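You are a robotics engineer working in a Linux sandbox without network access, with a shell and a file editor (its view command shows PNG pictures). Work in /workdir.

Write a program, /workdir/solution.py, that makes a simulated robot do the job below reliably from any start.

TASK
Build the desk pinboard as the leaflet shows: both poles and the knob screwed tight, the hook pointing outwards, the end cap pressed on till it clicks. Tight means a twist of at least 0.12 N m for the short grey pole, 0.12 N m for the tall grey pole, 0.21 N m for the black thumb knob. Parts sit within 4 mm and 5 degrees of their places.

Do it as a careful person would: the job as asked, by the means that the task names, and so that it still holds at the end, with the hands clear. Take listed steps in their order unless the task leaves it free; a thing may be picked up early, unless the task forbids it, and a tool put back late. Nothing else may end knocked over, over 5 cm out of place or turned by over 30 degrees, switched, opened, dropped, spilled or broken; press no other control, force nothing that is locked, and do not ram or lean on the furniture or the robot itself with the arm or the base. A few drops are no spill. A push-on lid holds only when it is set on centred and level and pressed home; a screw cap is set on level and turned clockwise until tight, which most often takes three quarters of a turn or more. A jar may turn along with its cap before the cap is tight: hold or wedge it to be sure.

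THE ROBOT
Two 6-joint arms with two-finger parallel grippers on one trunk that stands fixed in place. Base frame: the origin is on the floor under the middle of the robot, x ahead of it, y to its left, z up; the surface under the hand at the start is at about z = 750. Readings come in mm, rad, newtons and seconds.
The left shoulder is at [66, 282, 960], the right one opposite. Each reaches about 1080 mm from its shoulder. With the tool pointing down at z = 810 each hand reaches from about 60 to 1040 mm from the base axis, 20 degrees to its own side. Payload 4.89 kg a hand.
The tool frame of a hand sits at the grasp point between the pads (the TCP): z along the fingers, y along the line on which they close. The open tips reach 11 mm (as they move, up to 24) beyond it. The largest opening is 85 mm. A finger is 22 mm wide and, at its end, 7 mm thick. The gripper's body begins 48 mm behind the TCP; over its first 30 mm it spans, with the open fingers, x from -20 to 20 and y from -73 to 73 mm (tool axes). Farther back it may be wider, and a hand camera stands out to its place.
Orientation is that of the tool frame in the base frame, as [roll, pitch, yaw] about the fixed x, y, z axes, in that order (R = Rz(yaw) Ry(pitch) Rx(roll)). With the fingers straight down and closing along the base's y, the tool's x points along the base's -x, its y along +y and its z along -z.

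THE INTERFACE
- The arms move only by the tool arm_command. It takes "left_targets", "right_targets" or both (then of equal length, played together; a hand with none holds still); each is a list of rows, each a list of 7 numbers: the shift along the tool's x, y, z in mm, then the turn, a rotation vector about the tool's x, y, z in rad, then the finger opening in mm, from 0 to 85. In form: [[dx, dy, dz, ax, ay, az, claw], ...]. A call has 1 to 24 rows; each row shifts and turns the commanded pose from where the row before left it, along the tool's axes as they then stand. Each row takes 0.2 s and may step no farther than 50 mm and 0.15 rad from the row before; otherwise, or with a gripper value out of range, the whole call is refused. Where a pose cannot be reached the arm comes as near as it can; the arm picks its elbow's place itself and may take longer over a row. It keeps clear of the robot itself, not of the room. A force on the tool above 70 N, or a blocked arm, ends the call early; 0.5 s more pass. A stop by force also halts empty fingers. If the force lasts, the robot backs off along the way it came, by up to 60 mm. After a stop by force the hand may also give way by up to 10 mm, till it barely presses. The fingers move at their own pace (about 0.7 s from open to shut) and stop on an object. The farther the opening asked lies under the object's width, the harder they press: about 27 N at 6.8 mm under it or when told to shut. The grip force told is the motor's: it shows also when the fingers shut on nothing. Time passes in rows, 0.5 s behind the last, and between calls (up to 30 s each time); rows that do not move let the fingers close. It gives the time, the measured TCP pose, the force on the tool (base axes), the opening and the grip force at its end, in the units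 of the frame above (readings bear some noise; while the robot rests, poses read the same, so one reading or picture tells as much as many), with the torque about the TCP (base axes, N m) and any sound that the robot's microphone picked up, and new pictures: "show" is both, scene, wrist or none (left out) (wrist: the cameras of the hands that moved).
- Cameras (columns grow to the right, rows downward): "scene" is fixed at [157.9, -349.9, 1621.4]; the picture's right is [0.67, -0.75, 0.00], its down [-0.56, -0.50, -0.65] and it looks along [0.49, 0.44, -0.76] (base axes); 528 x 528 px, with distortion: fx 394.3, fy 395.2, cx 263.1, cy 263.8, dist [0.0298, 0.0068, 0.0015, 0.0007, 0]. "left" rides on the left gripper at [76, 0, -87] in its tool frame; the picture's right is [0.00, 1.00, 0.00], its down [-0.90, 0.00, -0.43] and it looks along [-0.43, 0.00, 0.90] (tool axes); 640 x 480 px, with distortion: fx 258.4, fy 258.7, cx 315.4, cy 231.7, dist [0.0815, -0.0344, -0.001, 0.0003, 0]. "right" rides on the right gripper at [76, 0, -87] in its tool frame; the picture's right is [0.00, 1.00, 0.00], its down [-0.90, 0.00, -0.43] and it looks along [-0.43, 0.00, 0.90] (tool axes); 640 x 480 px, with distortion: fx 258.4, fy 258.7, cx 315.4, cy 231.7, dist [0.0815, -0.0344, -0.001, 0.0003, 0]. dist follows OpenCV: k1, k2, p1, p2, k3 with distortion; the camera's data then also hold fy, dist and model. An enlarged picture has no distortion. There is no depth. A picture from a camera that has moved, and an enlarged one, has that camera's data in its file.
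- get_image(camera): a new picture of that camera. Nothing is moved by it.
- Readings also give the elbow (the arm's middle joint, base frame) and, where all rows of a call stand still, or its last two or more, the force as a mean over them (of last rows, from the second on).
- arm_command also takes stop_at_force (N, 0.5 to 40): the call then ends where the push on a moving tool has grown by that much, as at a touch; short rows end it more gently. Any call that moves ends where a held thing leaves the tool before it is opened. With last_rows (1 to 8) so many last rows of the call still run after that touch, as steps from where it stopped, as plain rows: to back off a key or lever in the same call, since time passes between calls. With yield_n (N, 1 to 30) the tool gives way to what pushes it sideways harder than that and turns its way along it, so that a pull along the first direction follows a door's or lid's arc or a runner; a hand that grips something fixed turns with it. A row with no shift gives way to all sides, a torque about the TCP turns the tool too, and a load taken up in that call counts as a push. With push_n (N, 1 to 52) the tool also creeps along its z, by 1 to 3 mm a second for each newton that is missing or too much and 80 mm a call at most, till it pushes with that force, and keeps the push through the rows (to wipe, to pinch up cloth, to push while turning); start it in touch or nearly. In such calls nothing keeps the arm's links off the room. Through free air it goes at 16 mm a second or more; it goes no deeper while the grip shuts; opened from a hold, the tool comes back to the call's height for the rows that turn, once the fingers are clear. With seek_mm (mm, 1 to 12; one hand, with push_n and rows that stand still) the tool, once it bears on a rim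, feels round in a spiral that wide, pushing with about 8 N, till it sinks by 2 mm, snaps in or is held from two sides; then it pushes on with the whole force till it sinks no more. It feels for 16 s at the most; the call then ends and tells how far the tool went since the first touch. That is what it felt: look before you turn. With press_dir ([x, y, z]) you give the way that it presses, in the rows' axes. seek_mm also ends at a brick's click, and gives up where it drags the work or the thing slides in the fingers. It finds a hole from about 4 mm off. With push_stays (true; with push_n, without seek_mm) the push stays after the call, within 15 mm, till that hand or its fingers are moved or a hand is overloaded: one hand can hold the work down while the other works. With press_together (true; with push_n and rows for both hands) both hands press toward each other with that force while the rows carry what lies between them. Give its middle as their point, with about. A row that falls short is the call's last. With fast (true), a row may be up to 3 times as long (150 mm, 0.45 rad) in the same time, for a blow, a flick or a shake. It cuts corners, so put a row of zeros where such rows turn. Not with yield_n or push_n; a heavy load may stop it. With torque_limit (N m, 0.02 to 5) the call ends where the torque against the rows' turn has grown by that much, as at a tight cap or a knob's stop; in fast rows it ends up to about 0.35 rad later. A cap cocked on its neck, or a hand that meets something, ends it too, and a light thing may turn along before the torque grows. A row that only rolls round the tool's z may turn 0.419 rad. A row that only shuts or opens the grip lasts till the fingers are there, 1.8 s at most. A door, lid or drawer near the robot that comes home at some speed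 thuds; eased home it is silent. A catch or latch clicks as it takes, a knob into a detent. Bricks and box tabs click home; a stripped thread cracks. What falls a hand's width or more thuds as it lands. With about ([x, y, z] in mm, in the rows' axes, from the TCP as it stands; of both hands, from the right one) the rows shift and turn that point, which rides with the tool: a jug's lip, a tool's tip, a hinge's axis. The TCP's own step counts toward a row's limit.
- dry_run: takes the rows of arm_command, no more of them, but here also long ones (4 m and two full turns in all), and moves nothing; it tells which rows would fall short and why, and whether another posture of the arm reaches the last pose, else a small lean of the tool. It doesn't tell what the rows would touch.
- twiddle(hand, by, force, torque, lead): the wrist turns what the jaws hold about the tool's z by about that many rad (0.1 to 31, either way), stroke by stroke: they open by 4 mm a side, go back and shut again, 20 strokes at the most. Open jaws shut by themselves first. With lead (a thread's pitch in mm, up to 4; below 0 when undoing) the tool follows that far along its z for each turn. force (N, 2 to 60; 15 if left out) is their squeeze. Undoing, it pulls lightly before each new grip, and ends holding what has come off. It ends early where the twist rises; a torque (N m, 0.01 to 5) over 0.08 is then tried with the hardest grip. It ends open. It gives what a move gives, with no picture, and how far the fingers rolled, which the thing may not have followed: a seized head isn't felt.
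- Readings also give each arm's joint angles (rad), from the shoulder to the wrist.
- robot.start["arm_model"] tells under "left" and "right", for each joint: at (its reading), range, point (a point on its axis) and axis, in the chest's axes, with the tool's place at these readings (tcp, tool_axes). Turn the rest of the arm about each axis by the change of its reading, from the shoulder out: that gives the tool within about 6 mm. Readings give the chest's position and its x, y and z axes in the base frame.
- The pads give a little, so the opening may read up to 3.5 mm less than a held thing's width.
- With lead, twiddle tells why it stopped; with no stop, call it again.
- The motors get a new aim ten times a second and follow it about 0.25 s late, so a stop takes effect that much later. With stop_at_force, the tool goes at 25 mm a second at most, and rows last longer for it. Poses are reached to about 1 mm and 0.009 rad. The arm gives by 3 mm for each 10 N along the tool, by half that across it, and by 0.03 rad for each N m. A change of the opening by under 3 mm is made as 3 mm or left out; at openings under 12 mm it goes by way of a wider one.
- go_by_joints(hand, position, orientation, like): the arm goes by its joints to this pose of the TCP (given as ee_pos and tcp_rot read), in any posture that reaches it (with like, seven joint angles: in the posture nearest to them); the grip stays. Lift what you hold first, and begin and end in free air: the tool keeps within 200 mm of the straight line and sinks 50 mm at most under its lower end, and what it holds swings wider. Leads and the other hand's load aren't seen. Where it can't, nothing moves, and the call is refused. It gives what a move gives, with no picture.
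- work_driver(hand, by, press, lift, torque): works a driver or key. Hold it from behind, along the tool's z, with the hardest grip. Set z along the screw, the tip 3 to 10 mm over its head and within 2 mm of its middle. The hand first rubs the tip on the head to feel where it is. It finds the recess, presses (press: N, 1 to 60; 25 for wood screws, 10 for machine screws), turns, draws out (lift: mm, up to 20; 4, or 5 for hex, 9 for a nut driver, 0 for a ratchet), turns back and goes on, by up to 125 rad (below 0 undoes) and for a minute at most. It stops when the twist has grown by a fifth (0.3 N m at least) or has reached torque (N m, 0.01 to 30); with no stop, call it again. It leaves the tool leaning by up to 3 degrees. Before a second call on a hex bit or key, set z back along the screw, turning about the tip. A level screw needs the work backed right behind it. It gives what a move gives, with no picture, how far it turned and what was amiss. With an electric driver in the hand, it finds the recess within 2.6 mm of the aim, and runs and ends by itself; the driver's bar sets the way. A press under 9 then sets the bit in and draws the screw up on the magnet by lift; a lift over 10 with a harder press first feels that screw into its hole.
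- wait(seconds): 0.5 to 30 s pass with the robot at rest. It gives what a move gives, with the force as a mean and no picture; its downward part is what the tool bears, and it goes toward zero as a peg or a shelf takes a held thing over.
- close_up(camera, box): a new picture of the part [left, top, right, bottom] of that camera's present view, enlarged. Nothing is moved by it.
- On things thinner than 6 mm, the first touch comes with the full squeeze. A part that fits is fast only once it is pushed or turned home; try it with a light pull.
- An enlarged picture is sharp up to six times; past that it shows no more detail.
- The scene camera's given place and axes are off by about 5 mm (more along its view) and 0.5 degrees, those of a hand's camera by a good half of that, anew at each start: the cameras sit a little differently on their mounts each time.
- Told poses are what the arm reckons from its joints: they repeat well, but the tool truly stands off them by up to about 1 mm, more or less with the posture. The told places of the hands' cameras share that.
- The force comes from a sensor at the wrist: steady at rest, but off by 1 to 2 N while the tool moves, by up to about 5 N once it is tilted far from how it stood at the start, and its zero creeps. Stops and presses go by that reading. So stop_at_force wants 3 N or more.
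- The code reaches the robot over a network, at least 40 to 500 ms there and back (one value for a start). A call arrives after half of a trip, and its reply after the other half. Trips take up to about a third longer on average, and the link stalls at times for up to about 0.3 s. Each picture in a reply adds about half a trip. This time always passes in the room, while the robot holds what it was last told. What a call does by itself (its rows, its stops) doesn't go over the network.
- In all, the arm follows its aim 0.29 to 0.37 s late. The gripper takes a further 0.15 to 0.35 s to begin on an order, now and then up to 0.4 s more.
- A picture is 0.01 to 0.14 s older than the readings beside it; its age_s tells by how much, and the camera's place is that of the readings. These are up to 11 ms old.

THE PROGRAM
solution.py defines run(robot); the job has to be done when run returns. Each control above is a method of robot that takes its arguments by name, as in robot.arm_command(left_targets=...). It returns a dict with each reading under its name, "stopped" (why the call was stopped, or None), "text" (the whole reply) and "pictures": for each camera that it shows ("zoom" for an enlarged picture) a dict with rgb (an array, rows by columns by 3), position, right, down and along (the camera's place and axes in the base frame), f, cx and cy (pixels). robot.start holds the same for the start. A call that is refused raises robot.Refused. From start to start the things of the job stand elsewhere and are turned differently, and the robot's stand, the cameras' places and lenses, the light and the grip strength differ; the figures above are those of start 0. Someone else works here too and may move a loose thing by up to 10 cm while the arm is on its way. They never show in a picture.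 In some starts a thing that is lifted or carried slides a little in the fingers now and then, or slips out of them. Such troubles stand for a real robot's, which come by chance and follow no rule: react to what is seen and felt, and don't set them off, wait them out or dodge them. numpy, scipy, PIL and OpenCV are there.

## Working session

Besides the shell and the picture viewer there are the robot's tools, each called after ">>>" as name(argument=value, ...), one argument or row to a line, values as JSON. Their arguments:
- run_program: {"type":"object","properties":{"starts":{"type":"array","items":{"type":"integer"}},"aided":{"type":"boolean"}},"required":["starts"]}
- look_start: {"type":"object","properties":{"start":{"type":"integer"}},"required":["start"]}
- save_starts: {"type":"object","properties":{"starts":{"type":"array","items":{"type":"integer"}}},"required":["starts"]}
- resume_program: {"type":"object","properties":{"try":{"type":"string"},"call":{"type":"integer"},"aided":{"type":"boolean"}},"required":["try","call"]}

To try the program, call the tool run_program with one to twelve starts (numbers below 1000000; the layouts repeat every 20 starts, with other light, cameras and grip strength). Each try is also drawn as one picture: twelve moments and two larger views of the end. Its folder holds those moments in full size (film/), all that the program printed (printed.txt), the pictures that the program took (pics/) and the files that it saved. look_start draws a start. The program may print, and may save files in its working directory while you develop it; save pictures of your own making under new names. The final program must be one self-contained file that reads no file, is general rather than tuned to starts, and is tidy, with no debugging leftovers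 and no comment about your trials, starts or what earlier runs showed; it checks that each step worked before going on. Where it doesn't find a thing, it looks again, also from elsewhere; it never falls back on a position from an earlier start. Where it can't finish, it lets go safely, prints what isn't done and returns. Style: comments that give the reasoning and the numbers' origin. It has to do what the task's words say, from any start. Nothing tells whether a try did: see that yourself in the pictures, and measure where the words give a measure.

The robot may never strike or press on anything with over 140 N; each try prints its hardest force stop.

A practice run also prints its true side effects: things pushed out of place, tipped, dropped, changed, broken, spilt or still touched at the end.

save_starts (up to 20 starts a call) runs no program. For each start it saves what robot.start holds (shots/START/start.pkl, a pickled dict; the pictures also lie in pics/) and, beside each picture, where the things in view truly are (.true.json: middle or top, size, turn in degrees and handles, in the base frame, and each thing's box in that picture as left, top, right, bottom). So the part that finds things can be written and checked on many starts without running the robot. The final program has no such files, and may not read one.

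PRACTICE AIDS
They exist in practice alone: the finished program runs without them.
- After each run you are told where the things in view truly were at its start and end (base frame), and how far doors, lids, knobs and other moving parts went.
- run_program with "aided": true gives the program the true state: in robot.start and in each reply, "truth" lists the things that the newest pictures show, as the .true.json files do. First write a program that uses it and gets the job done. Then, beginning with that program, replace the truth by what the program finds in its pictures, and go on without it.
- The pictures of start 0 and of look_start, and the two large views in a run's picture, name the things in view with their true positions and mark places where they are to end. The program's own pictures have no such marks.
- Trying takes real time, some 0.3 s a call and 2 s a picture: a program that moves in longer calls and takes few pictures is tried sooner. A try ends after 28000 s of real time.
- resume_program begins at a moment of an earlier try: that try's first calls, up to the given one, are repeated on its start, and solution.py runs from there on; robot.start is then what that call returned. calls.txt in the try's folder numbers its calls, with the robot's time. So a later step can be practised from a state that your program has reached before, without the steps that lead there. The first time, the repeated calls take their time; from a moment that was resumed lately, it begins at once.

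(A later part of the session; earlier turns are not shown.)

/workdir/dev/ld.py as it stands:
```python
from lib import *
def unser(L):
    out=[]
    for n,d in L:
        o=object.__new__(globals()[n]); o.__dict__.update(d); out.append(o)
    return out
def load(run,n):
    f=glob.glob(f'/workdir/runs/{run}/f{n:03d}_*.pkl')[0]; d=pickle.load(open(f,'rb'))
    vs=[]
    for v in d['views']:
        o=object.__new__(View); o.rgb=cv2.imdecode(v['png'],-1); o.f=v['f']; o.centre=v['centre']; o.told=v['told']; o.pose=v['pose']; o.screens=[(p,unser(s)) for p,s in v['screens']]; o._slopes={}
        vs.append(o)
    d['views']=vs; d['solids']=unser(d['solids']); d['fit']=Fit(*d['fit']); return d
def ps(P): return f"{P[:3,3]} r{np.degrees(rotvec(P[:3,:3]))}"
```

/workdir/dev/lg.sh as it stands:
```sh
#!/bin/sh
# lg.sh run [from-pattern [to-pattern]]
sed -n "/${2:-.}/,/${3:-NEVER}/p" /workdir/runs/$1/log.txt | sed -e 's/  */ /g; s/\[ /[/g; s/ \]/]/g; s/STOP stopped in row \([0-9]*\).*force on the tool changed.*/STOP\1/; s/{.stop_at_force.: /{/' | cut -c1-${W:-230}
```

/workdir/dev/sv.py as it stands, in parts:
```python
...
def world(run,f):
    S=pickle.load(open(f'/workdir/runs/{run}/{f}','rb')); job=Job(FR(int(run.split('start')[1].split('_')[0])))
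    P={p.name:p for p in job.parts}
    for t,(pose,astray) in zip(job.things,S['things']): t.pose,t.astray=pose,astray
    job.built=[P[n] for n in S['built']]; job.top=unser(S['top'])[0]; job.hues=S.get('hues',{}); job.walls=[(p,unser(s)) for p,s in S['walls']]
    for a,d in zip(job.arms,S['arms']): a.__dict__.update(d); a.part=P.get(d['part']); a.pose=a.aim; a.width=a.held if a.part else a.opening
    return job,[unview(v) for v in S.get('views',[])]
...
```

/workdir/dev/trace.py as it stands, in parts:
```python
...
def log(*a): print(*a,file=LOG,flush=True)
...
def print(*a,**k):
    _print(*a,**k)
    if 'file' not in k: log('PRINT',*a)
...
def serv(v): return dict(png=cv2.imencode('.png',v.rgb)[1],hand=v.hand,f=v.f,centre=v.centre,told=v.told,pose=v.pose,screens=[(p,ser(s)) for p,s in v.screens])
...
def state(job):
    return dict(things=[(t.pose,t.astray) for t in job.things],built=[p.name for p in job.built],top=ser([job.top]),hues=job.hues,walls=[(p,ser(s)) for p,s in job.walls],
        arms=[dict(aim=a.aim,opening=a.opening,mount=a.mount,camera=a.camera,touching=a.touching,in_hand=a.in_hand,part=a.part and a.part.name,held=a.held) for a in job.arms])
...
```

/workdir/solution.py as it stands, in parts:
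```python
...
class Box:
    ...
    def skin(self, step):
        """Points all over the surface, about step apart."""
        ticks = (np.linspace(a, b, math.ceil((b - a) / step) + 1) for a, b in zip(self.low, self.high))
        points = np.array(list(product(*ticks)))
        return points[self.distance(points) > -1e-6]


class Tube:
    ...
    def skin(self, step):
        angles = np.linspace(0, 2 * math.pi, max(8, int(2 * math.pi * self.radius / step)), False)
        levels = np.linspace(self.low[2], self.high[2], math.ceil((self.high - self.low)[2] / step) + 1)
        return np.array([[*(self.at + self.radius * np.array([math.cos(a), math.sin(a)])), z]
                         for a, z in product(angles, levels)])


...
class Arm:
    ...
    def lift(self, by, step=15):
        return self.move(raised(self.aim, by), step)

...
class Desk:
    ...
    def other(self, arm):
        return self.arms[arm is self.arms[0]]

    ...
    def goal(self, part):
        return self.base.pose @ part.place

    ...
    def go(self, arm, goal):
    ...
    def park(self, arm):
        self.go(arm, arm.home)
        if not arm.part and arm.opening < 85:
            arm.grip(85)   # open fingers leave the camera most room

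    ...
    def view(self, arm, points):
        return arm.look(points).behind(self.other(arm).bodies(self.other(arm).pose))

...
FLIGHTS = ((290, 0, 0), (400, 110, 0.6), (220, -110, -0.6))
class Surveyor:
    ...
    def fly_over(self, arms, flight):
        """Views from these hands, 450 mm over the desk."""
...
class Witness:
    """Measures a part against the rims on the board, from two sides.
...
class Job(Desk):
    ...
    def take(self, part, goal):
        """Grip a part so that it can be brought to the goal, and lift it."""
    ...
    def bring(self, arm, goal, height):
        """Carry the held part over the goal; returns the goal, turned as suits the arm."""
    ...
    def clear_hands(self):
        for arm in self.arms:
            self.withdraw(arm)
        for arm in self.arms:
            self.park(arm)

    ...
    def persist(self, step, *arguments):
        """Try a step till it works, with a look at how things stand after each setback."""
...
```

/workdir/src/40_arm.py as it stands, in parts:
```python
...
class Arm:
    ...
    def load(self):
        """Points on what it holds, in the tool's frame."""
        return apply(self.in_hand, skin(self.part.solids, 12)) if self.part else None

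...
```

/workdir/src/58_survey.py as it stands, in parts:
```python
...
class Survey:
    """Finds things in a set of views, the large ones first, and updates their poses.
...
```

```bash
cd /workdir; cat src/45_scan.py; sed -n 60,224p src/10_geometry.py
```

```text
# ======================================================================================
# Finding things by their colours, in several views at once
# ======================================================================================

# How each colour differs from the desk beside it, and by how much that varies: in the
# logarithms of green, of red over green and of blue over green. Light and colour cast
# cancel out in these differences.
COLOURS = {
    "desk": ((0, 0, 0), (0.45, 0.016, 0.022)),
    "slate": ((-0.23, -0.09, 0.17), (0.14, 0.025, 0.03)),
    "black": ((-0.85, -0.075, 0.135), (0.22, 0.03, 0.045)),
    "grey": ((-0.17, -0.055, 0.04), (0.2, 0.03, 0.03)),
    "cream": ((0.33, -0.055, 0.1), (0.2, 0.025, 0.025)),
    "wood": ((0.1, 0.08, -0.15), (0.3, 0.03, 0.045)),
    "pink": ((-0.08, 0.23, 0.08), (0.25, 0.04, 0.03)),
    "teal": ((-0.3, -0.7, 0.13), (0.45, 0.25, 0.06)),
    "purple": ((-0.7, 0.03, 0.5), (0.45, 0.05, 0.15)),
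    "blue": ((-0.2, -0.37, 0.63), (0.35, 0.08, 0.1)),
    "yellow": ((0.45, -0.06, -0.78), (0.3, 0.07, 0.15)),
}
VOXEL = 4.0   # mm; a quarter of the thinnest thing that is looked for


class Tints:
    """The colours of one view. `patch` is a box round a piece of the desk top, and `hue`
    is about how the desk looks to this camera, if that is known."""

    def __init__(self, view, patch, hue):
        self.view = view
        red, green, blue = cv2.split(np.log(cv2.GaussianBlur(view.rgb.astype(np.float32), (0, 0), 1) + 8))
        tints = np.dstack([green, red - green, blue - green])
        rows, columns = np.mgrid[1.5:green.shape[0]:4, 1.5:green.shape[1]:4]
        slopes = (np.c_[columns.ravel(), rows.ravel()] - view.centre) / view.f
        rays = np.c_[slopes, np.ones(len(slopes))] @ view.pose[:3, :3].T
        self.ground = view.eye + rays * (view.eye[2] - TABLE) / np.maximum(-rays[:, 2:], 0.1)
        self.open = ~self.covered(view.screens)
        on_desk = self.mask(patch.distance(self.ground) < 1) & self.open
        hues = tints[on_desk][::7, 1:]
        if hue is None:   # it is the commonest on the patch, and warmer than most things on it
            hue = np.array([np.percentile(hues[:, 0], 65), np.percentile(hues[:, 1], 35)])
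        for _ in range(6):
            hue = np.average(hues, 0, np.exp(-((hues - hue) ** 2).sum(1) / 0.03 ** 2) + 1e-9)
        self.hue = hue
        tints[..., 1:] -= hue
        bare = (on_desk & (np.linalg.norm(tints[..., 1:], axis=2) < 0.04)).astype(np.float32)
        tints -= (cv2.GaussianBlur(tints * bare[..., None], (0, 0), 25) + 0.01 * tints[bare > 0].mean(0)) / (
            cv2.GaussianBlur(bare, (0, 0), 25)[..., None] + 0.01)
        self.tints, self._matches = tints, {}

    def mask(self, flags):
        """From the coarse grid of rays to the picture's pixels."""
        height, width = self.view.rgb.shape[:2]
        return cv2.resize(flags.reshape(-1, width // 4).astype(np.float32), (width, height)) > 0

    def covered(self, bodies):
        return self.mask(hidden(self.ground, self.view.eye, bodies))

    def likeness(self, colour):
        middle, tolerance = np.float32(COLOURS[colour])
        return np.exp(-0.5 * (((self.tints - middle) / tolerance) ** 2).sum(2))

    def match(self, colour):
        """For each pixel 0 to 1: whether it has this colour rather than the desk's or any other."""
        if colour not in self._matches:
            like = self.likeness(colour)
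            self._matches[colour] = like / (like + 0.03 + (0 if colour == "desk" else self.likeness("desk")))
        return self._matches[colour]


def inner_points(thing):
    """For each of a thing's colours, points a little under its surface."""
    points = np.random.default_rng(0).uniform(thing.hull.low, thing.hull.high, (40000, 3))
    solids = [solid for solid in thing.solids if solid.colour]
    distances = np.array([solid.distance(points) for solid in solids])
    colours = np.array([solid.colour for solid in solids])[distances.argmin(0)]
    under_skin = np.abs(distances.min(0) + 2.5) < 1.5
    return {colour: points[(colours == colour) & under_skin][:200] for colour in set(colours)}


def ring_points(thing, rest):
    """Points on the desk 4 to 10 mm round a thing that rests in this way, in its own frame."""
    if thing.solids is LEAFLET:   # which hides the desk behind it; its ends count as much as its front
        return np.array([point for k in range(50) for point in (
            (k * 89 % 420 - 210, -7, 0), ((-217, 217)[k % 2], k * 17 % 50, 0))])
    corners = apply(rest, thing.hull.skin(1000))
    grid = np.mgrid[tuple(slice(a - 12, b + 12, 2) for a, b in zip(corners.min(0)[:2], corners.max(0)))]
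    points = np.c_[grid.reshape(2, -1).T, np.full(grid[0].size, -1)]
    bare = ~hidden(points, 1e6 * UP, [(rest, thing.solids)])
    away = 2 * cv2.distanceTransform(np.uint8(bare).reshape(grid[0].shape), cv2.DIST_L2, 5).ravel()
    return apply(inverse(rest), np.random.default_rng(0).permutation(points[(away > 4) & (away < 10)])[:200])


class Scan:
    """The space over the desk, seen from several places.

    A point inside a thing has that thing's colour in every view; a point beside it has not.
    """

    def __init__(self, views, top, hues, patch=None):
        self.tints = [Tints(view, patch or top, hues.get(view.hand)) for view in views]
        self.low = np.array([*(top.low[:2] - 20), TABLE + VOXEL / 2])
        self.size = np.array([*np.ceil((top.high - top.low + 40)[:2] / VOXEL), 60], int)
        self.bare = self.votes("desk", TABLE)[0].max(0)   # where any view shows the desk

    def votes(self, colour, height):
        """For each view and each cell at this height: whether it shows the colour, and whether it counts."""
        layers = []
        for tints in self.tints:
            view = tints.view
            to_camera = view.pose[:3, :3].T @ np.c_[VOXEL * np.eye(3)[:, 1::-1], [*self.low[:2], height] - view.eye]
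            lens = np.array([[view.f, 0, view.centre[0]], [0, view.f, view.centre[1]], [0, 0, 1]])
            layers.append([cv2.warpPerspective(image, lens @ to_camera, tuple(self.size[1::-1]),
                                               flags=cv2.WARP_INVERSE_MAP | cv2.INTER_LINEAR)
                           for image in (tints.match(colour) * tints.open, np.float32(tints.open))])
        return np.array(layers).swapaxes(0, 1)

    def volume(self, colour):
        """The share of the views that show this colour, for each cell of the space."""
        levels = (self.votes(colour, self.low[2] + VOXEL * k).sum(1) for k in range(self.size[2]))
        return np.dstack([shown / (counted + 0.3) for shown, counted in levels])

    def cells(self, places):
        cells = np.clip(np.rint((places - self.low) / VOXEL).astype(int), 0, self.size - 1)
        return tuple(np.moveaxis(cells, -1, 0))

    def desk_top(self):
        """The box round the largest piece of desk colour."""
        bare = cv2.morphologyEx(np.uint8(self.bare > 0.5), cv2.MORPH_OPEN, np.ones((7, 7)))
        pieces = cv2.connectedComponentsWithStats(bare)[2][1:]
        if not len(pieces) or pieces[:, 4].max() * VOXEL ** 2 < 300 ** 2:
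            raise Setback("the desk is not in view")
        column, row, width, depth, _ = pieces[pieces[:, 4].argmax()]
        corner = self.low[:2] + VOXEL * np.array([row, column])
        return Box(*zip(corner, corner + VOXEL * np.array([depth - 1, width - 1])), (TABLE, TABLE))

    def explain(self, thing):
        """Take the pixels that show a thing out of the search for the next ones."""
        for tints in self.tints:
            cover = cv2.dilate(np.uint8(tints.covered([thing.body])), np.ones((3, 3))) > 0
            if thing.solids is not LEAFLET:   # which has pictures of all the parts on it
                cover &= sum(tints.match(solid.colour) for solid in thing.solids if solid.colour) > 0.2
            tints.open = tints.open & ~cover

    def judge(self, thing):
        """A function that tells for poses of the thing, up to 1, whether its colours are
        seen there, with bare desk round it."""
        groups = [(points, self.volume(colour)) for colour, points in inner_points(thing).items()]
        ground = self.bare
        if thing.solids is LEAFLET:   # brown card may lie at its foot
            ground = np.maximum(ground, self.votes("wood", TABLE)[0].max(0))

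        def score(poses, ring, use=None):
            def mean(points, table):
                places = points[:use] @ poses[:, :3, :3].transpose(0, 2, 1) + poses[:, None, :3, 3]
                return table[self.cells(places)[:table.ndim]].mean(1)
            return np.mean([mean(*group) ** 0.5 for group in groups], 0) ** 2 * (0.3 + 0.7 * mean(ring, ground))
        return score

    def candidates(self, thing, judge, rest, count=5):
        """The best few poses for a thing that rests on the desk in this way."""
        rest = shifted(rest, apply(rest, thing.middle) * [-1, -1, 0])
        score = partial(judge, ring=ring_points(thing, rest))
        places = self.low + VOXEL * np.mgrid[5:self.size[0] - 5:2, 5:self.size[1] - 5:2, :1].reshape(3, -1).T
        shortlist = []
        for yaw in thing.yaws if thing.yaw_shows(rest) else [0]:
            poses = np.tile(frame(TABLE * UP, turn(z=yaw)) @ rest, (len(places), 1, 1))
            poses[:, :2, 3] += places[:, :2]
            shortlist.append(poses[np.argsort(-score(poses, use=10))[:200]])
        poses = np.vstack(shortlist)
        poses, found = poses[np.argsort(-score(poses))], []
        while len(poses) and len(found) < count:
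            found.append(polish(score, poses[0], thing.middle))
            poses = poses[np.linalg.norm((poses - poses[0])[:, :3] @ [*thing.middle, 1], axis=1) > 30]
        return found


def polish(score, pose, middle):
    """Climb to the best pose nearby, by ever smaller random steps."""
    random = np.random.default_rng(0)
    for share in (1, 1, 0.6, 0.6, 0.3, 0.3, 0.15):
        about = frame(apply(pose, middle))
        trials = np.array([pose] + [about @ twist(step) @ inverse(about) @ pose
                                    for step in random.normal(0, share, (60, 6)) * (5, 5, 0, 0, 0, 0.06)])
        pose = trials[score(trials).argmax()]
    return pose
    return math.atan2(pose[1, 0], pose[0, 0])


def unit(vector):
    return vector / np.linalg.norm(vector, axis=-1, keepdims=True)


def wrap(angle):
    return (angle + math.pi) % (2 * math.pi) - math.pi


# ======================================================================================
# Solids: every thing is a few boxes and upright tubes in a frame of its own.
# ======================================================================================

class Box:
    def __init__(self, xs, ys, zs, colour=None, edges=True):
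        self.low, self.high = np.sort(np.array([xs, ys, zs], float), axis=1).T
        self.colour, self.edges = colour, edges

    def distance(self, points):
        """Signed distance of the points from the solid."""
        over = np.maximum(self.low - points, points - self.high)
        return np.linalg.norm(np.maximum(over, 0), axis=-1) + np.minimum(over.max(-1), 0)

    def blocks(self, points, rays):
        """Whether the solid lies on the way from each point to point + ray."""
        rays = np.where(np.abs(rays) < 1e-9, 1e-9, rays)
        a, b = (self.low - points) / rays, (self.high - points) / rays
        return np.maximum(np.minimum(a, b).max(-1), 0) < np.minimum(np.maximum(a, b).min(-1), 1)

    def outline(self, eye, step):
        """Points on the edges that may show in a picture, each with the edge's direction."""
        for axis in range(3):
            i, j = (axis + 1) % 3, (axis + 2) % 3
            for a in (self.low[i], self.high[i]):
                for b in (self.low[j], self.high[j]):
                    start, end = self.low.copy(), self.high.copy()
                    start[i] = end[i] = a
                    start[j] = end[j] = b
                    yield line_points(start, end, step)

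    def skin(self, step):
        """Points all over the surface, about step apart."""
        ticks = (np.linspace(a, b, math.ceil((b - a) / step) + 1) for a, b in zip(self.low, self.high))
        points = np.array(list(product(*ticks)))
        return points[self.distance(points) > -1e-6]


class Tube:
    def __init__(self, radius, zs, colour=None, bore=0.0, at=(0, 0), edges=True):
        self.low = np.array([*np.subtract(at, radius), zs[0]], float)
        self.high = np.array([*np.add(at, radius), zs[1]], float)
        self.radius, self.bore, self.colour, self.edges = radius, bore, colour, edges

    @property
    def at(self):
        return self.low[:2] + self.radius

    def distance(self, points):
        r = np.linalg.norm(points[..., :2] - self.at, axis=-1)
        across = np.maximum(r - self.radius, self.bore - r) if self.bore else r - self.radius
        along = np.maximum(self.low[2] - points[..., 2], points[..., 2] - self.high[2])
        return (np.hypot(np.maximum(across, 0), np.maximum(along, 0))
                + np.minimum(np.maximum(across, along), 0))

    def blocks(self, points, rays):
        start, way = points[:, :2] - self.at, rays[:, :2]
        square = (way ** 2).sum(-1) + 1e-12
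        nearest = -(start * way).sum(-1) / square
        miss = (start ** 2).sum(-1) - nearest ** 2 * square
        half, half_bore = (np.sqrt(np.maximum(r * r - miss, 0) / square)
                           for r in (self.radius, self.bore))
        rise = np.where(np.abs(rays[:, 2]) < 1e-9, 1e-9, rays[:, 2])
        a, b = (self.low[2] - points[:, 2]) / rise, (self.high[2] - points[:, 2]) / rise
        first = np.maximum(np.maximum(np.minimum(a, b), nearest - half), 0)
        last = np.minimum(np.minimum(np.maximum(a, b), nearest + half), 1)
        through_bore = (first >= nearest - half_bore) & (last <= nearest + half_bore)
        return (first < last) & ~through_bore

    def outline(self, eye, step):
        for radius in filter(None, (self.radius, self.bore)):
            count = max(12, int(2 * math.pi * radius / step))
            angle = np.arange(count) * 2 * math.pi / count
            out = np.c_[np.cos(angle), np.sin(angle), np.zeros(count)]
            for z in (self.low[2], self.high[2]):
                yield out * radius + [*self.at, z], np.cross(UP, out)
        to_eye = eye[:2] - self.at
        if np.linalg.norm(to_eye) > 1.5 * self.radius:
            for side in (-1, 1):
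                angle = (math.atan2(to_eye[1], to_eye[0])
                         + side * math.acos(self.radius / np.linalg.norm(to_eye)))
                x, y = self.at + self.radius * np.array([math.cos(angle), math.sin(angle)])
                yield line_points(np.array([x, y, self.low[2]]),
                                  np.array([x, y, self.high[2]]), step)

    def skin(self, step):
        angles = np.linspace(0, 2 * math.pi, max(8, int(2 * math.pi * self.radius / step)), False)
        levels = np.linspace(self.low[2], self.high[2], math.ceil((self.high - self.low)[2] / step) + 1)
        return np.array([[*(self.at + self.radius * np.array([math.cos(a), math.sin(a)])), z]
                         for a, z in product(angles, levels)])


class Balls:
    """A chain of balls, for an arm's links."""

    def __init__(self, centres, radii):
        self.centres, self.radii = centres, radii
        self.low, self.high = (centres - radii[:, None]).min(0), (centres + radii[:, None]).max(0)

    def distance(self, points):
        return (cdist(points, self.centres) - self.radii).min(1)

    def blocks(self, points, rays):
        to_centres = self.centres - points[:, None]
        shares = np.clip(np.einsum("ijk,ik->ij", to_centres, rays) / (rays ** 2).sum(1)[:, None], 0, 1)
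        return (np.linalg.norm(to_centres - shares[..., None] * rays[:, None], axis=2) < self.radii).any(1)


def line_points(start, end, step):
    """Points along a line, none within 2 mm of its ends, where corners are rounded."""
    length = np.linalg.norm(end - start)
    along = np.linspace(2, length - 2, int(max(length - 4, 0) / step))
    way = (end - start) / max(length, 1e-9)
    return start + along[:, None] * way, np.tile(way, (len(along), 1))


def moved(solid, by):
    solid = copy(solid)
    solid.low, solid.high = solid.low + by, solid.high + by
    return solid


def hull(solids):
    """The box round all the solids."""
    return Box(*zip(np.min([s.low for s in solids], 0), np.max([s.high for s in solids], 0)))


def skin(solids, step):
    return np.vstack([solid.skin(step) for solid in solids])


def gaps(points, radii, bodies, within):
    """The room between balls at the points and each body, a (pose, solids) pair, near them."""
    result = [within]
    for pose, solids in bodies:
        local = apply(inverse(pose), points)
        near = hull(solids).distance(local) - radii < within
        if near.any():
            result.append(min((solid.distance(local[near]) - radii[near]).min() for solid in solids))
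    return np.minimum(result, within)


def hidden(points, eye, bodies):
    """Which points one of the bodies hides from the eye."""
    rays = eye - points
    points = points + 0.4 * unit(rays)   # off the surface that they lie on
    result = np.zeros(len(points), bool)
    for pose, solids in bodies:
        local, local_rays = apply(inverse(pose), points), rays @ pose[:3, :3]
        if len(solids) == 1 or hull(solids).blocks(local, local_rays).any():
            for solid in solids:
                result |= solid.blocks(local, local_rays)
    return result
```

```bash
cd /workdir; for r in runs/032_start*; do echo $r $(grep FINISH $r/log.txt) calls $(wc -l < $r/calls.txt) pics $(ls $r/pics 2>/dev/null | grep -c png) first $(stat -c %y $r/survey001.pkl | cut -c12-19) last $(stat -c %y $r/log.txt | cut -c12-19); done; tail -5 runs/032_start5/calls.txt | cut -c1-200; ls runs/032_start5 | grep -v "^v\|^f[0-9]"; du -sh runs; df -h . | tail -1; nproc
```

```text
runs/032_start0 FINISH t1619 cpu244 calls 636 pics 214 first 13:00:01 last 13:32:53
runs/032_start10 FINISH t1629 cpu298 calls 625 pics 197 first 13:00:21 last 13:33:27
runs/032_start12 FINISH t1927 cpu265 calls 640 pics 201 first 13:00:05 last 13:36:20
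runs/032_start4 FINISH t2576 cpu714 calls 922 pics 332 first 13:00:05 last 13:51:02
runs/032_start5 FINISH t1693 cpu226 calls 586 pics 181 first 13:00:29 last 13:32:29
runs/032_start7 FINISH t2662 cpu1097 calls 1124 pics 450 first 13:00:04 last 13:57:05
582 1692.7 s arm_command
583 1692.9 s close_up
584 1693.4 s close_up
585 1695.6 s close_up
586 1701.1 s arm_command
calls.txt
film
film.png
log.txt
pics
printed.txt
solution.py
state_cup.pkl
state_endcap.pkl
state_hook.pkl
state_knob.pkl
state_ledge.pkl
state_panel.pkl
state_shelf.pkl
state_shortpole.pkl
state_spacer.pkl
state_tallpole.pkl
survey001.pkl
survey005.pkl
4.4G	runs
/dev/vda        252G  5.9G   76G   8% /
2
```

```bash
cd /workdir; W=200 sh dev/lg.sh 032_start4 "===== end cap" "===== shelf" | grep -v "_board" | head -30; cat dev/sv.py dev/lib.py dev/t14.py; cat src/65_fork.py
```

```text
===== end cap t1601
 choose end cap: None (1.2s)
PRINT Setback: no grip on the end cap is in reach and clear of the room
SURVEY v310 37s missing: [] tall pole [796.1 8.3 768.2] r[-0.5 -0.1 -86.9]; hook [780.9 277.1 889.5] r[-5.2 -4. -86.7]; end cap [707.3 -154.3 769.5] r[16.6 179.2 -0.]
===== end cap t1672
 choose end cap: None (1.3s)
PRINT Setback: no grip on the end cap is in reach and clear of the room
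SURVEY v319 37s missing: [] tall pole [796.1 8.3 768.2] r[-0.5 -0.1 -86.9]; hook [780.9 277.1 889.5] r[-5.2 -4. -86.7]; end cap [707.6 -155. 750.] r[0. 0. -3.8]
===== end cap t1742
 choose end cap: left w24 grip [0. 0. 27.] lean 0 roll 0.02 at [708. -155. 750.] (5.4s)
 [left n19 {} miss3.8] t1755 p[704.2 -156.7 831.6] F[0.3 0.8 -0.1] T[-0.11 0.02 0.03] w46.4 
 fit v328 endcap_loose_part sup 0.89 n190 shift [0.4 -0.1 0.1] r[0. 0. 0.]
 [shut] t1762 p[708.4 -154.8 776.4] F[-0.2 0.3 0.2] T[-0.03 -0.04 0.03] w24.0 
 lookouts right [-258. -149. 170.] [0. -228. 132.] (0.5s)
 fit v333 endcap_sight_part sup 0.66 n186 shift [0.9 -0.6 0.4] r[-0. 0.1 0.]
 SIGHT end cap [0.2 -1.3 33.4] r[-0.2 -0.1 89.7]
 w [-0.48 -0.55 33.16] F[0.2 0.3 0.1] T[-0.04 0.01 0.02]
 w [-0.26 -0.06 8.06] F[0.4 0.7 0.1] T[-0.09 0.06 0.04]
 w [-0.36 -0.16 5.96] F[0.4 0.4 0.3] T[-0.05 0.04 0.04]
 w [-0.06 -0.07 5.16] F[0.4 -0.1 0.2] T[-0.08 0.02 0.04]
 [left n4 {6} miss3.2] t1802 p[782.3 278.5 931.9] F[0.4 -0.1 1.2] T[0.01 0.04 0.04] w24.0 rel [0.1 0.1 1.2] r[-0.2 -0.1 89.7] STOP4
 [shut] t1823 p[400.8 372.4 1199.] F[-0.1 -0.2 -0.8] T[0.01 -0.04 0.02] w0.0 
 [left n17 {6} miss9.8] t1833 p[781. 275.4 949.2] F[-0.2 0.3 1.6] T[-0.06 -0.01 0.03] w0.0 STOP15
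 [left n10 {'push_n': 20, 'press_dir': [-3.432113484462623e-06, 4.307487709620197e-05, 0.9999999990663879]} miss1.4] t1836 p[780.7 274.9 947.8] F[-3.5 0.7 19.5] T[-0.02 0.06 0.04] w0.0 ['heard: snap']
 [left n3 {} miss9.8] t1838 p[780.6 274.9 948.] F[0.3 0.3 0.8] T[-0.04 0.03 0.04] w0.0 
 lookouts left [-161. 161. 132.] [-114. -198. 132.] (0.7s)
 fit v341 endcap_sight_part sup 0.78 n386 shift [0.1 0.1 0.3] r[-0.1 -0.1 0.]
 INSPECT end cap [-0.1 0.1 0.3] r[0.1 -0.1 -0.]
===== shelf t1868
# sv.py RUN IDX [names]  : replay a dumped survey, verbose for the named things
from ld import *
from sd import FR
import time,re
def unview(v):
    o=object.__new__(View); o.rgb=cv2.imdecode(v['png'],-1); o.hand=v.get('hand') or ('left' if v['told'][1,3]>0 else 'right'); o.f=v['f']; o.centre=v['centre']; o.told=v['told']; o.pose=v['pose']; o.screens=[(p,unser(s)) for p,s in v['screens']]; o._slopes={}; return o
def world(run,f):
    S=pickle.load(open(f'/workdir/runs/{run}/{f}','rb')); job=Job(FR(int(run.split('start')[1].split('_')[0])))
    P={p.name:p for p in job.parts}
    for t,(pose,astray) in zip(job.things,S['things']): t.pose,t.astray=pose,astray
    job.built=[P[n] for n in S['built']]; job.top=unser(S['top'])[0]; job.hues=S.get('hues',{}); job.walls=[(p,unser(s)) for p,s in S['walls']]
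    for a,d in zip(job.arms,S['arms']): a.__dict__.update(d); a.part=P.get(d['part']); a.pose=a.aim; a.width=a.held if a.part else a.opening
    return job,[unview(v) for v in S.get('views',[])]
if __name__=='__main__':
    job,V=world(sys.argv[1],f'survey{int(sys.argv[2]):03d}.pkl'); WANT=sys.argv[3].split(',') if len(sys.argv)>3 else []
    _r=Survey.refine; last={}
    def refine(s,t,g,u):
        f=_r(s,t,g,u)
        if t.name in WANT:
            judge=s.scan.judge(t); col=lambda P:judge(P[None],ring_points(t,raised(P,-750)))[0]
            print('  ',t.name,g[:3,3].round(),round(math.degrees(heading(g))),f'col {col(g):.2f} -> ',ps(f.pose),f'{f.support:.2f} n{f.count} col {col(f.pose):.2f}'); last.setdefault(t,(f.pose,t.solids))
        return f
    Survey.refine=refine
    t0=time.time(); S=Survey(job,V,job.things); print('missing',[t.name for t in job.things if t not in S.found],f'{time.time()-t0:.0f}s')
    ims=[]
    for v in V:
        im=v.rgb.copy()
        for P,So in [t.body for t in S.found]: im=draw(v,So,P,im,(0,255,0))
        for t,(P,So) in last.items(): im=draw(v,So,P,im)
        ims.append(im)
    mont(ims,3,sc=.75)
import glob,pickle,sys
for f in sorted(glob.glob('/workdir/src/*.py')): exec(compile(open(f).read(),f,'exec'))
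from show import mont
np.set_printoptions(precision=2,suppress=True,linewidth=170)
def draw(view,solids,pose,im=None,col=(255,0,0),up=1):
    im=cv2.resize(view.rgb,None,fx=up,fy=up,interpolation=cv2.INTER_CUBIC) if im is None else im
    e=Edges(view,solids,pose)
    for u,v in (e.pixels+.5)*up-.5: cv2.circle(im,(int(round(u*16)),int(round(v*16))),12,col,-1,cv2.LINE_AA,4)
    return im
def tpose(t,off=(0,0),z=750):
    R=turn(z=math.radians(t['yaw'])); return frame(np.array([*t['centre'][:2],z])+R@[*off,0],R)
# offline planner test from truth
from t10 import *
import json
def truth(n):
    T={}
    for f in glob.glob(f'/workdir/shots/{n}/**/*.true.json',recursive=True):
        d=json.load(open(f)); d=d if isinstance(d,list) else d.get('things',d)
        T.update({t['name']:t for t in d})
    return T
def from_truth(n):
    job=Job(FR(n)); T=truth(n); w=T['board wiper']['centre'] if 'board wiper' in T else [610,-485]
    for t in job.things:
        if t.name in NAMES and NAMES[t.name][0] in T: m,o,z=NAMES[t.name]; t.pose=tpose(T[m],o,z)
    L=[t for t in job.things if t.name=='leaflet']
    if 'pinboard leaflet' in T: L[0].pose=tpose(T['pinboard leaflet'],(0,-68))@L[0].rests[0]
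    L[1].pose=frame((w[0]+233,w[1]-195,750),turn(z=-math.pi/2))@L[1].rests[0]
    job.rest.pose=raised(job.parts[3].pose,-6); job.top=Box((w[0]-112,w[0]+360),(-950,w[1]+1060),(750,750))
    back,left,far=*(job.top.high[:2]+15),3000
    job.walls=[(np.eye(4),[Box(*s)]) for s in (((0,far),(-far,far),(600,750)),((back,far),(-far,far),(0,far)),((0,far),(left,far),(0,far)))]
    for a in job.arms: a.aim=a.pose=a.home
    return job
if __name__=='__main__':
  for n in map(int,sys.argv[1:]):
    job=from_truth(n); out=[]; t=time.time()
    for part in job.parts:
        for a in job.arms: a.aim=a.pose=a.home; a.part=None
        try:
            c=job.choose(part,job.goal(part))
            if c is None: raise Setback('no grip')
            arm,width,grip,start,_=c
            c2,g=best_spin(arm,part.fits,job.goal(part),grip,part.over,width+12,job.obstacles(arm,part))
            o=f"{part.name[:5]} {arm.hand[0]}{math.degrees(math.acos(min(1,-grip[2,2]))):.0f}"
            if part.solids is PANEL: o+=f' fork{Fork(job,arm,part,g).cost(grip):.1f}'
            arm.opening=wide(width)
            if job.way(arm,arm.aim,raised(start@grip,HOVER)) is None: o+=' NOWAY1'
            arm.part,arm.in_hand,arm.width,arm.opening=part,inverse(grip),width,0; w=job.other(arm)
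            arm.aim=arm.pose=raised(start@grip,HOVER)
            if job.way(arm,arm.aim,raised(g@grip,part.over)) is None: o+=' NOWAY2'
            arm.aim=arm.pose=raised(g@grip,part.over); R=part.rims(g)
            W=Witness(job,w,part,R,arm.bodies(g@grip,10))
            points=(R[:,None]+Box((-9,9),(-9,9),(2,12)).skin(20)).reshape(-1,3)
            E=[(P@w.camera)[:3,3] for P in W.lookouts]; b=[math.degrees(math.atan2(*(R.mean(0)-e)[1::-1])) for e in E]
            bl=max(hidden(points,e,job.bodies()+arm.bodies(arm.aim)).mean() for e in E)
            o+=f" {abs(b[0]-b[1]):.0f}"+(f"!{bl:.1f}" if bl>.2 else '')
            if part.solids is PANEL:
                F=Fork(job,arm,part,g); arm.aim=arm.pose=raised(g@grip,F.height+2.5)
                if any(job.way(w,P,raised(F.pose(F.height),-12)@frame((0,0,-45))) is None for P in W.lookouts): o+=' NOWAY3'
            out.append(o)
        except Setback as e: out.append(part.name+' FAIL '+str(e)[:20])
        for a in job.arms: a.part=None; a.opening=a.width=85
        part.pose=job.goal(part); job.built.append(part)
    print(n,' | '.join(out),f'{time.time()-t:.0f}s',flush=True)


# ======================================================================================
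# The panel takes both hands
# ======================================================================================

class Fork:
    """Lowers the panel on to the poles without squeezing it.

    A grip squashes the felt panel, rings and all, and then they don't go over the poles.
    So the other hand's open fingers carry it from below, like a fork, while the hand that
    brought it only keeps it upright. Its own weight takes it down, so nothing can be forced.
    """

    LOWEST = 38.0   # the fork stays over the ledge's tray

    def __init__(self, desk, guide, panel, goal):
        self.desk, self.guide, self.arm, self.panel, self.goal = desk, guide, desk.other(guide), panel, goal
        self.shift = np.zeros(3)                   # of both hands, in the pinboard's frame
        self.height = panel.gates[0].height - 1    # of the panel over its place
        self.top = None                            # the guide's pose, if the panel were at its place

    def pose(self, height):
        """The fork under the panel at this height. It comes from the robot's side, and tips
        as it sinks, to keep its camera and wrist over the things on the desk."""
        ahead = self.goal[:3, 1] * np.sign(self.goal[0, 1])
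        pitch = np.interp(height, (self.LOWEST, 186), (0.7, 0.1))
        axes = turn(z=math.atan2(ahead[1], ahead[0])) @ turn(y=pitch - math.pi / 2) @ DOWN
        # The panel's near edge lies on the fingers' sides, 15 mm from their tips.
        edge = apply(self.goal, (-6, 0, height)) - 5 * ahead
        return frame(edge - axes @ [-11, 0, tip_reach(85) - 15], axes)

    def cost(self, grip):
        """How tight the fork's way is, with the guide in this grip."""
        bodies = self.desk.bodies(self.panel) + self.desk.walls
        return max(crowding(self.arm, [self.pose(height), self.pose(height) @ frame((0, 0, -60))], 85,
                            bodies + self.guide.bodies(raised(self.goal @ grip, height), 10))
                   for height in np.linspace(self.height, self.LOWEST, 7))

    def ride(self, height, step=3.0, wiggle=0.0):
        """Take both hands to this height. The wiggle goes to and fro, since a circling
        one would walk the panel round the first pole."""
        beats = [(1, 0), (1, 0), (-1, 0), (-1, 0), (0, 0), (0, 1), (0, 1), (0, -1), (0, -1), (0, 0)]
        heights = np.linspace(self.height, height, math.ceil(abs(height - self.height) / step) + 2)[1:]
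        shifts = [self.shift + [*(wiggle * np.array(beats[k % 10])), 0] for k in range(len(heights) - 1)]
        rows = [(self.goal[:3, :3] @ shift, h) for shift, h in zip(shifts + [self.shift], heights)]
        for first in range(0, len(rows), 24):
            chunk = rows[first:first + 24]
            reply = self.desk.robot.arm_command(
                **self.guide.rows([shifted(self.top, shift + h * UP) for shift, h in chunk]),
                **self.arm.rows([shifted(self.pose(h), shift) for shift, h in chunk]), stop_at_force=15)
            for arm in (self.guide, self.arm):
                arm.read(reply)
                if reply["stopped"]:
                    arm.aim = arm.pose
            self.height = (self.guide.aim - self.top)[2, 3]
            if reply["stopped"]:
                raise Setback("a hand met something while lowering the panel")

    def rings(self, spread):
        """Where the fork's camera sees the two lower rings, from where they should be."""
        desk, guess = self.desk, raised(self.goal, self.height)
        view = desk.view(self.arm, apply(guess, self.panel.hull.skin(40)))
        self.panel.pose = guess
        rings = np.array([(STUD, 0, 0), (-STUD, 0, 0)])
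        view = view.moved(desk.base.pose @ inverse(desk.fit_board(self.panel, [view], apply(guess, rings))))
        found = desk.fit(PANEL, guess, [view], [self.panel], spread, about=guess @ frame((STUD, 0, 0)))
        return apply(inverse(guess) @ found.pose, rings) - rings, found.support

    def pass_gate(self, gate):
        """Take one of the four rings over its pole's end, and look whether the panel has followed."""
        first, second = self.panel.gates[:2]
        for wiggle in (0.5, 1.0, 1.5, 2.0, 2.5):
            self.ride(min(gate.height + 4, first.height - 1 + 5 * (wiggle > 0.5)))
            # On one pole alone the panel can swing. Shifting its middle swings the far ring twice as much.
            for _ in range(3 if gate is second else 0):
                (_, off), support = self.rings((0.6, 0.6, 2, 0.02, 0.01, 0.05))
                if support < SEEN or abs(off[1]) < 1:
                    break
                self.shift[1] -= np.clip(0.55 * off[1], -3, 3)
                self.ride(self.height)
            self.ride(max(gate.height - 10, self.LOWEST), 0.5, wiggle)
            off, support = self.rings((1, 1, 9, 0.01, 0.05, 0.01))
            if support > SEEN and off[:, 2].max() < 3.5:
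                return
        raise Setback("a ring of the panel does not go over its pole")

    def leave(self):
        self.arm.move(self.arm.aim @ frame((0, 0, -60)), 5)
        self.arm.touching = False

    def lower(self):
        guide, arm, start = self.guide, self.arm, self.height
        guide.feel_down(guide.height(self.goal) - start - 2.5)
        guide.check_hold()
        under = raised(self.pose(start), -12)
        self.desk.go(arm, under @ frame((0, 0, -45)))
        arm.touching = True
        arm.move(under, 10)
        arm.move(self.pose(start), 3)
        guide.grip(12.5)
        guide.part, self.top = None, raised(guide.aim, -start)
        try:
            for gate in self.panel.gates:
                self.pass_gate(gate)
        except Setback:   # hand the panel back to the guide, for a new start
            with suppress(Setback):
                self.ride(start + 3)
            guide.grip(0)
            guide.part = self.panel
            self.leave()
            raise
        # For the rest of the way a touch of the pads (about 1.5 N) takes over.
        guide.grip(16)
        guide.grip(11.2)
        self.leave()
        guide.feel_down(self.height + 3)
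        guide.grip(24)
        self.panel.pose = self.goal
```

```bash
cd /workdir; python - <<'E'
import json,glob
f=sorted(glob.glob('shots/7/**/*.true.json',recursive=True))
print(f)
d=json.load(open(f[-1])); d=d if isinstance(d,list) else d.get('things',d)
for t in d[:30]: print({k:v for k,v in t.items() if k not in('box',)})
E
cat dev/sd.py | head -30; cat build.sh
```

```text
['shots/7/pics/000_left.true.json', 'shots/7/pics/000_right.true.json', 'shots/7/pics/000_scene.true.json']
{'name': 'pinboard base', 'centre': [761.0, 55.0, 765.0], 'size': [320.0, 100.0, 31.0], 'yaw': -86.0, 'tilt': 0, 'foot_top_z': [750.0, 781.0]}
{'name': 'pen ledge', 'centre': [624.0, 85.0, 760.0], 'size': [300.0, 82.0, 20.0], 'yaw': -91.0, 'tilt': 0, 'foot_top_z': [750.0, 770.0]}
{'name': 'pink felt panel', 'centre': [922.0, 345.0, 816.0], 'size': [295.0, 25.0, 120.0], 'yaw': -93.0, 'tilt': 0, 'foot_top_z': [756.0, 876.0]}
{'name': 'headset hook', 'centre': [754.0, 451.0, 761.0], 'size': [74.0, 27.0, 22.0], 'yaw': 95.0, 'tilt': 0, 'foot_top_z': [750.0, 772.0]}
{'name': 'purple spacer', 'centre': [703.0, -386.0, 772.0], 'size': [24.0, 24.0, 45.0], 'yaw': 61.0, 'tilt': 0, 'foot_top_z': [750.0, 795.0]}
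{'name': 'small maple shelf', 'centre': [604.0, 352.0, 761.0], 'size': [120.0, 120.0, 23.0], 'yaw': 29.0, 'tilt': 0, 'foot_top_z': [750.0, 773.0]}
{'name': 'teal pen cup', 'centre': [664.0, 513.0, 781.0], 'size': [40.0, 40.0, 62.0], 'yaw': -123.0, 'tilt': 0, 'foot_top_z': [750.0, 812.0]}
{'name': 'short grey pole', 'centre': [671.0, -177.0, 828.0], 'size': [16.0, 16.0, 145.0], 'yaw': -95.0, 'tilt': 0, 'foot_top_z': [756.0, 901.0]}
{'name': 'tall grey pole', 'centre': [665.0, -240.0, 857.0], 'size': [16.0, 16.0, 202.0], 'yaw': -95.0, 'tilt': 0, 'foot_top_z': [756.0, 957.0]}
{'name': 'cream end cap', 'centre': [592.0, -174.0, 760.0], 'size': [24.0, 24.0, 20.0], 'yaw': -146.0, 'tilt': 0, 'foot_top_z': [750.0, 770.0]}
{'name': 'black thumb knob', 'centre': [586.0, -230.0, 760.0], 'size': [32.0, 32.0, 21.0], 'yaw': 89.0, 'tilt': 0, 'foot_top_z': [750.0, 771.0]}
{'name': 'pole block', 'centre': [668.0, -209.0, 768.0], 'size': [120.0, 60.0, 36.0], 'yaw': -95.0, 'tilt': 0, 'foot_top_z': [750.0, 786.0]}
{'name': 'board wiper', 'centre': [660.0, -485.0, 760.0], 'size': [105.0, 45.0, 21.0], 'yaw': 4.0, 'tilt': 0, 'foot_top_z': [750.0, 771.0]}
from lib import *
CAM=frame((76,0,-87),np.array([[0,1,0],[-.902,0,-.431],[-.431,0,.902]]).T)
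class FR:
    def __init__(s,n): s.start=pickle.load(open(f'/workdir/shots/{n%20}/start.pkl','rb'))
def mk(rgb,f,centre,told,mount,screens):
    o=object.__new__(View); o.rgb=rgb; o.f=f; o.centre=centre; o.told=told; o.pose=told@mount; o.screens=screens; o._slopes={}; return o
def data(s,cal=True):
    if s>=20:
        D=pickle.load(open(f'/workdir/runs/027_start{s}/data.pkl','rb')); A={h:Arm(FR(s),h) for h in('left','right')}
        f=lambda d:mk(cv2.imdecode(d['png'],-1),d['f'],d['centre'],d['told'],D['cal'][d['hand']] if cal else np.eye(4),[(d['tool'],gripper(85))]+A['left' if d['hand']=='right' else 'right'].bodies(d['other']))
        return [f(d) for d in D['first']],[f(d) for d in D['stations']],D['truth']
    D=pickle.load(open(f'/workdir/runs/005_start{s}/data.pkl','rb')); T=D['truth']; M={h:np.eye(4) for h in('left','right')}
    if cal:
        for h in M: M[h],Q,e=calibrate(LEDGE,tpose(T['pen ledge'],(0,26)),[View(z,np.eye(4)) for z,_ in D['cal'][h]],np.eye(4))
    vs=[View(z,M[h]) for h,z in D['survey']]
    for v in vs: v.screens=[(v.told@inverse(CAM),gripper(85))]
    return None,vs,T
ALL=list(range(10))+list(range(30,39))
#!/bin/sh
# usage: build.sh [extra files]; concatenates the sources (and extras) into solution.py
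cd /workdir; cat src/*.py "$@" > solution.py; python3 -c "import ast;ast.parse(open('solution.py').read())"
```

```bash
cd /workdir/dev; cat > prof.py <<'E'
from sv import *
import cProfile,pstats
job,V=world(sys.argv[1],f'survey{int(sys.argv[2]):03d}.pkl')
pr=cProfile.Profile(); pr.enable(); S=Survey(job,V,job.things); pr.disable()
print([t.name for t in job.things if t.astray])
pstats.Stats(pr).sort_stats('cumtime').print_stats(22)
E
python prof.py 032_start7 440 | cut -c1-150 | tail -32
```

```text
['hook']
         14882337 function calls (14869319 primitive calls) in 56.216 seconds

   Ordered by: cumulative time
   List reduced from 258 to 22 due to restriction <22>

   ncalls  tottime  percall  cumtime  percall filename:lineno(function)
        1    0.000    0.000   56.216   56.216 /workdir/src/58_survey.py:14(__init__)
       11    0.002    0.000   54.197    4.927 /workdir/src/58_survey.py:41(find)
       50    0.002    0.000   32.794    0.656 /workdir/src/58_survey.py:66(refine)
       50    0.002    0.000   32.789    0.656 /workdir/src/55_desk.py:101(fit)
       61    0.055    0.001   32.777    0.537 /workdir/src/30_fit.py:124(fit)
      488    0.013    0.000   24.051    0.049 /workdir/src/30_fit.py:139(edges_at)
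     4880    0.149    0.000   24.024    0.005 /workdir/src/30_fit.py:140(<genexpr>)
     4392    0.302    0.000   23.588    0.005 /workdir/src/30_fit.py:76(__init__)
        1    0.000    0.000   21.832   21.832 /workdir/src/58_survey.py:25(find_board)
     9100    0.650    0.000   19.330    0.002 /workdir/src/10_geometry.py:213(hidden)
     4392    0.099    0.000   13.433    0.003 /workdir/src/30_fit.py:42(shows)
       11    0.001    0.000   11.901    1.082 /workdir/src/45_scan.py:145(judge)
       16    0.049    0.003   11.561    0.723 /workdir/src/45_scan.py:118(volume)
      963    2.472    0.003   11.441    0.012 /workdir/src/45_scan.py:106(votes)
      976    0.019    0.000   11.425    0.012 /workdir/src/45_scan.py:120(<genexpr>)
   494520   10.046    0.000   10.046    0.000 {method 'reduce' of 'numpy.ufunc' objects}
      122    4.367    0.036    7.301    0.060 /workdir/src/30_fit.py:166(coarse_search)
       11    0.074    0.007    6.993    0.636 /workdir/src/45_scan.py:160(candidates)
    17334    6.376    0.000    6.376    0.000 {warpPerspective}
      857    0.032    0.000    6.176    0.007 /workdir/src/45_scan.py:153(score)
     2214    3.504    0.002    6.116    0.003 /workdir/src/45_scan.py:154(mean)
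    94974    2.014    0.000    5.880    0.000 /workdir/src/10_geometry.py:85(blocks)
```

```bash
cd /workdir; cat > dev/drop.py <<'E'


# ---- dev: let go of parts on purpose, to practise the recovery
DROP=set(); RNG=[]; ROWS=(3,22)
_rows=Arm.rows
def rows(self,poses):
    cmd=_rows(self,poses)
    if not RNG: RNG.append(np.random.default_rng(int(abs(self.robot.start['pictures']['left']['f'])*1e4)))
    if self.part and self.part.name in DROP and getattr(self,'count',None) is None:
        DROP.discard(self.part.name); self.count=int(RNG[0].integers(*ROWS)); log(f'  DROP {self.part.name} at row {self.count}')
    for row in cmd[self.hand+'_targets']:
        if getattr(self,'count',None) is None: break
        self.count-=1
        if self.count<=0: row[6]=min(self.held+5,85.)
        if self.count==0: log('  DROPPED at',self.aim[:3,3].round())
    return cmd
Arm.rows=rows
_follow=Arm.follow
def follow(self,poses,**o):
    if getattr(self,'count',None) is None and not (self.part and self.part.name in DROP): return _follow(self,poses,**o)
    for k in range(0,len(poses),8):
        r=_follow(self,poses[k:k+8],**o)
        if self.count is not None and self.count<=0:
            self.count=None; self.robot.wait(seconds=1); _follow(self,[self.aim]*3); return 'the held thing left the tool'
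        if r: return r
Arm.follow=follow
E
cat > dev/scatter.py <<'E'


def build(self):
    self.persist(self.prepare)
    P={p.name:p for p in self.parts}; rng=np.random.default_rng(int(abs(self.base.pose[0,3])*1e3))
    order=['cup','knob','shelf','end cap','hook','spacer','tall pole','short pole']+[['panel'],['ledge'],['panel']][rng.integers(3)]
    for n in order:
        part=P[n]; DROP.add(n); TAG[0]=n
        try:
            arm=self.take(part,self.goal(part)); self.bring(arm,self.goal(part),part.over+40)
            arm.count=1; arm.lift(3)
        except Setback as e: log('SETBACK',e)
        for a in self.arms:
            a.count=None
            if a.part: a.part=None; part.pose=None; part.astray=True
        DROP.clear()
        with suppress(Setback): self.clear_hands()
    truth={}
    _cu=self.robot.close_up
    def look(self_,points,margin=12):
        v=_look(self_,points,margin); return v
    class R:
        def __init__(s,r): s.r=r
        def __getattr__(s,k): return getattr(s.r,k)
        def close_up(s,**k):
            r=s.r.close_up(**k); truth.update({t['name']:t for t in r.get('truth') or []}); return r
    for a in self.arms: a.robot=R(self.robot)
    flights=[[serv(v) for v in self.surveyor.fly_over(self.arms,f)] for f in FLIGHTS[:2]]
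    truth.update({t['name']:t for t in self.robot.get_image(camera='scene').get('truth') or []})
    D=dict(state(self),flights=flights,close={})
    FULL={'cup':'teal pen cup','knob':'black thumb knob','shelf':'small maple shelf','end cap':'cream end cap','hook':'headset hook','spacer':'purple spacer','tall pole':'tall grey pole','short pole':'short grey pole','panel':'pink felt panel','ledge':'pen ledge'}
    for n in order:
        t=truth.get(FULL[n]); log('TRUTH',n,t and {k:v for k,v in t.items() if k not in('name','box','size')})
    for n in order:
        t=truth.get(FULL[n])
        if not t or t['centre'][2]<740: continue
        c=np.array(t['centre']); r=np.linalg.norm(t['size'])/2+8; arm=self.arms[int(c[1]<0)]
        try:
            self.park(self.other(arm))
            W=Witness(self,arm,P[n],c[None]); D['close'][n]=[]
            for pose in W.lookouts:
                self.go(arm,pose); D['close'][n].append(serv(self.view(arm,c+Box(*[(-r*.8,r*.8)]*3).skin(1000))))
        except Setback as e: log('SETBACK',n,e)
    D['truth']=truth
    pickle.dump(D,open('scatter.pkl','wb'))
Job.build=build
E
./build.sh dev/trace.py dev/drop.py dev/scatter.py; cp solution.py /tmp/scatter_solution.py; echo ok
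```

```text
ok
```

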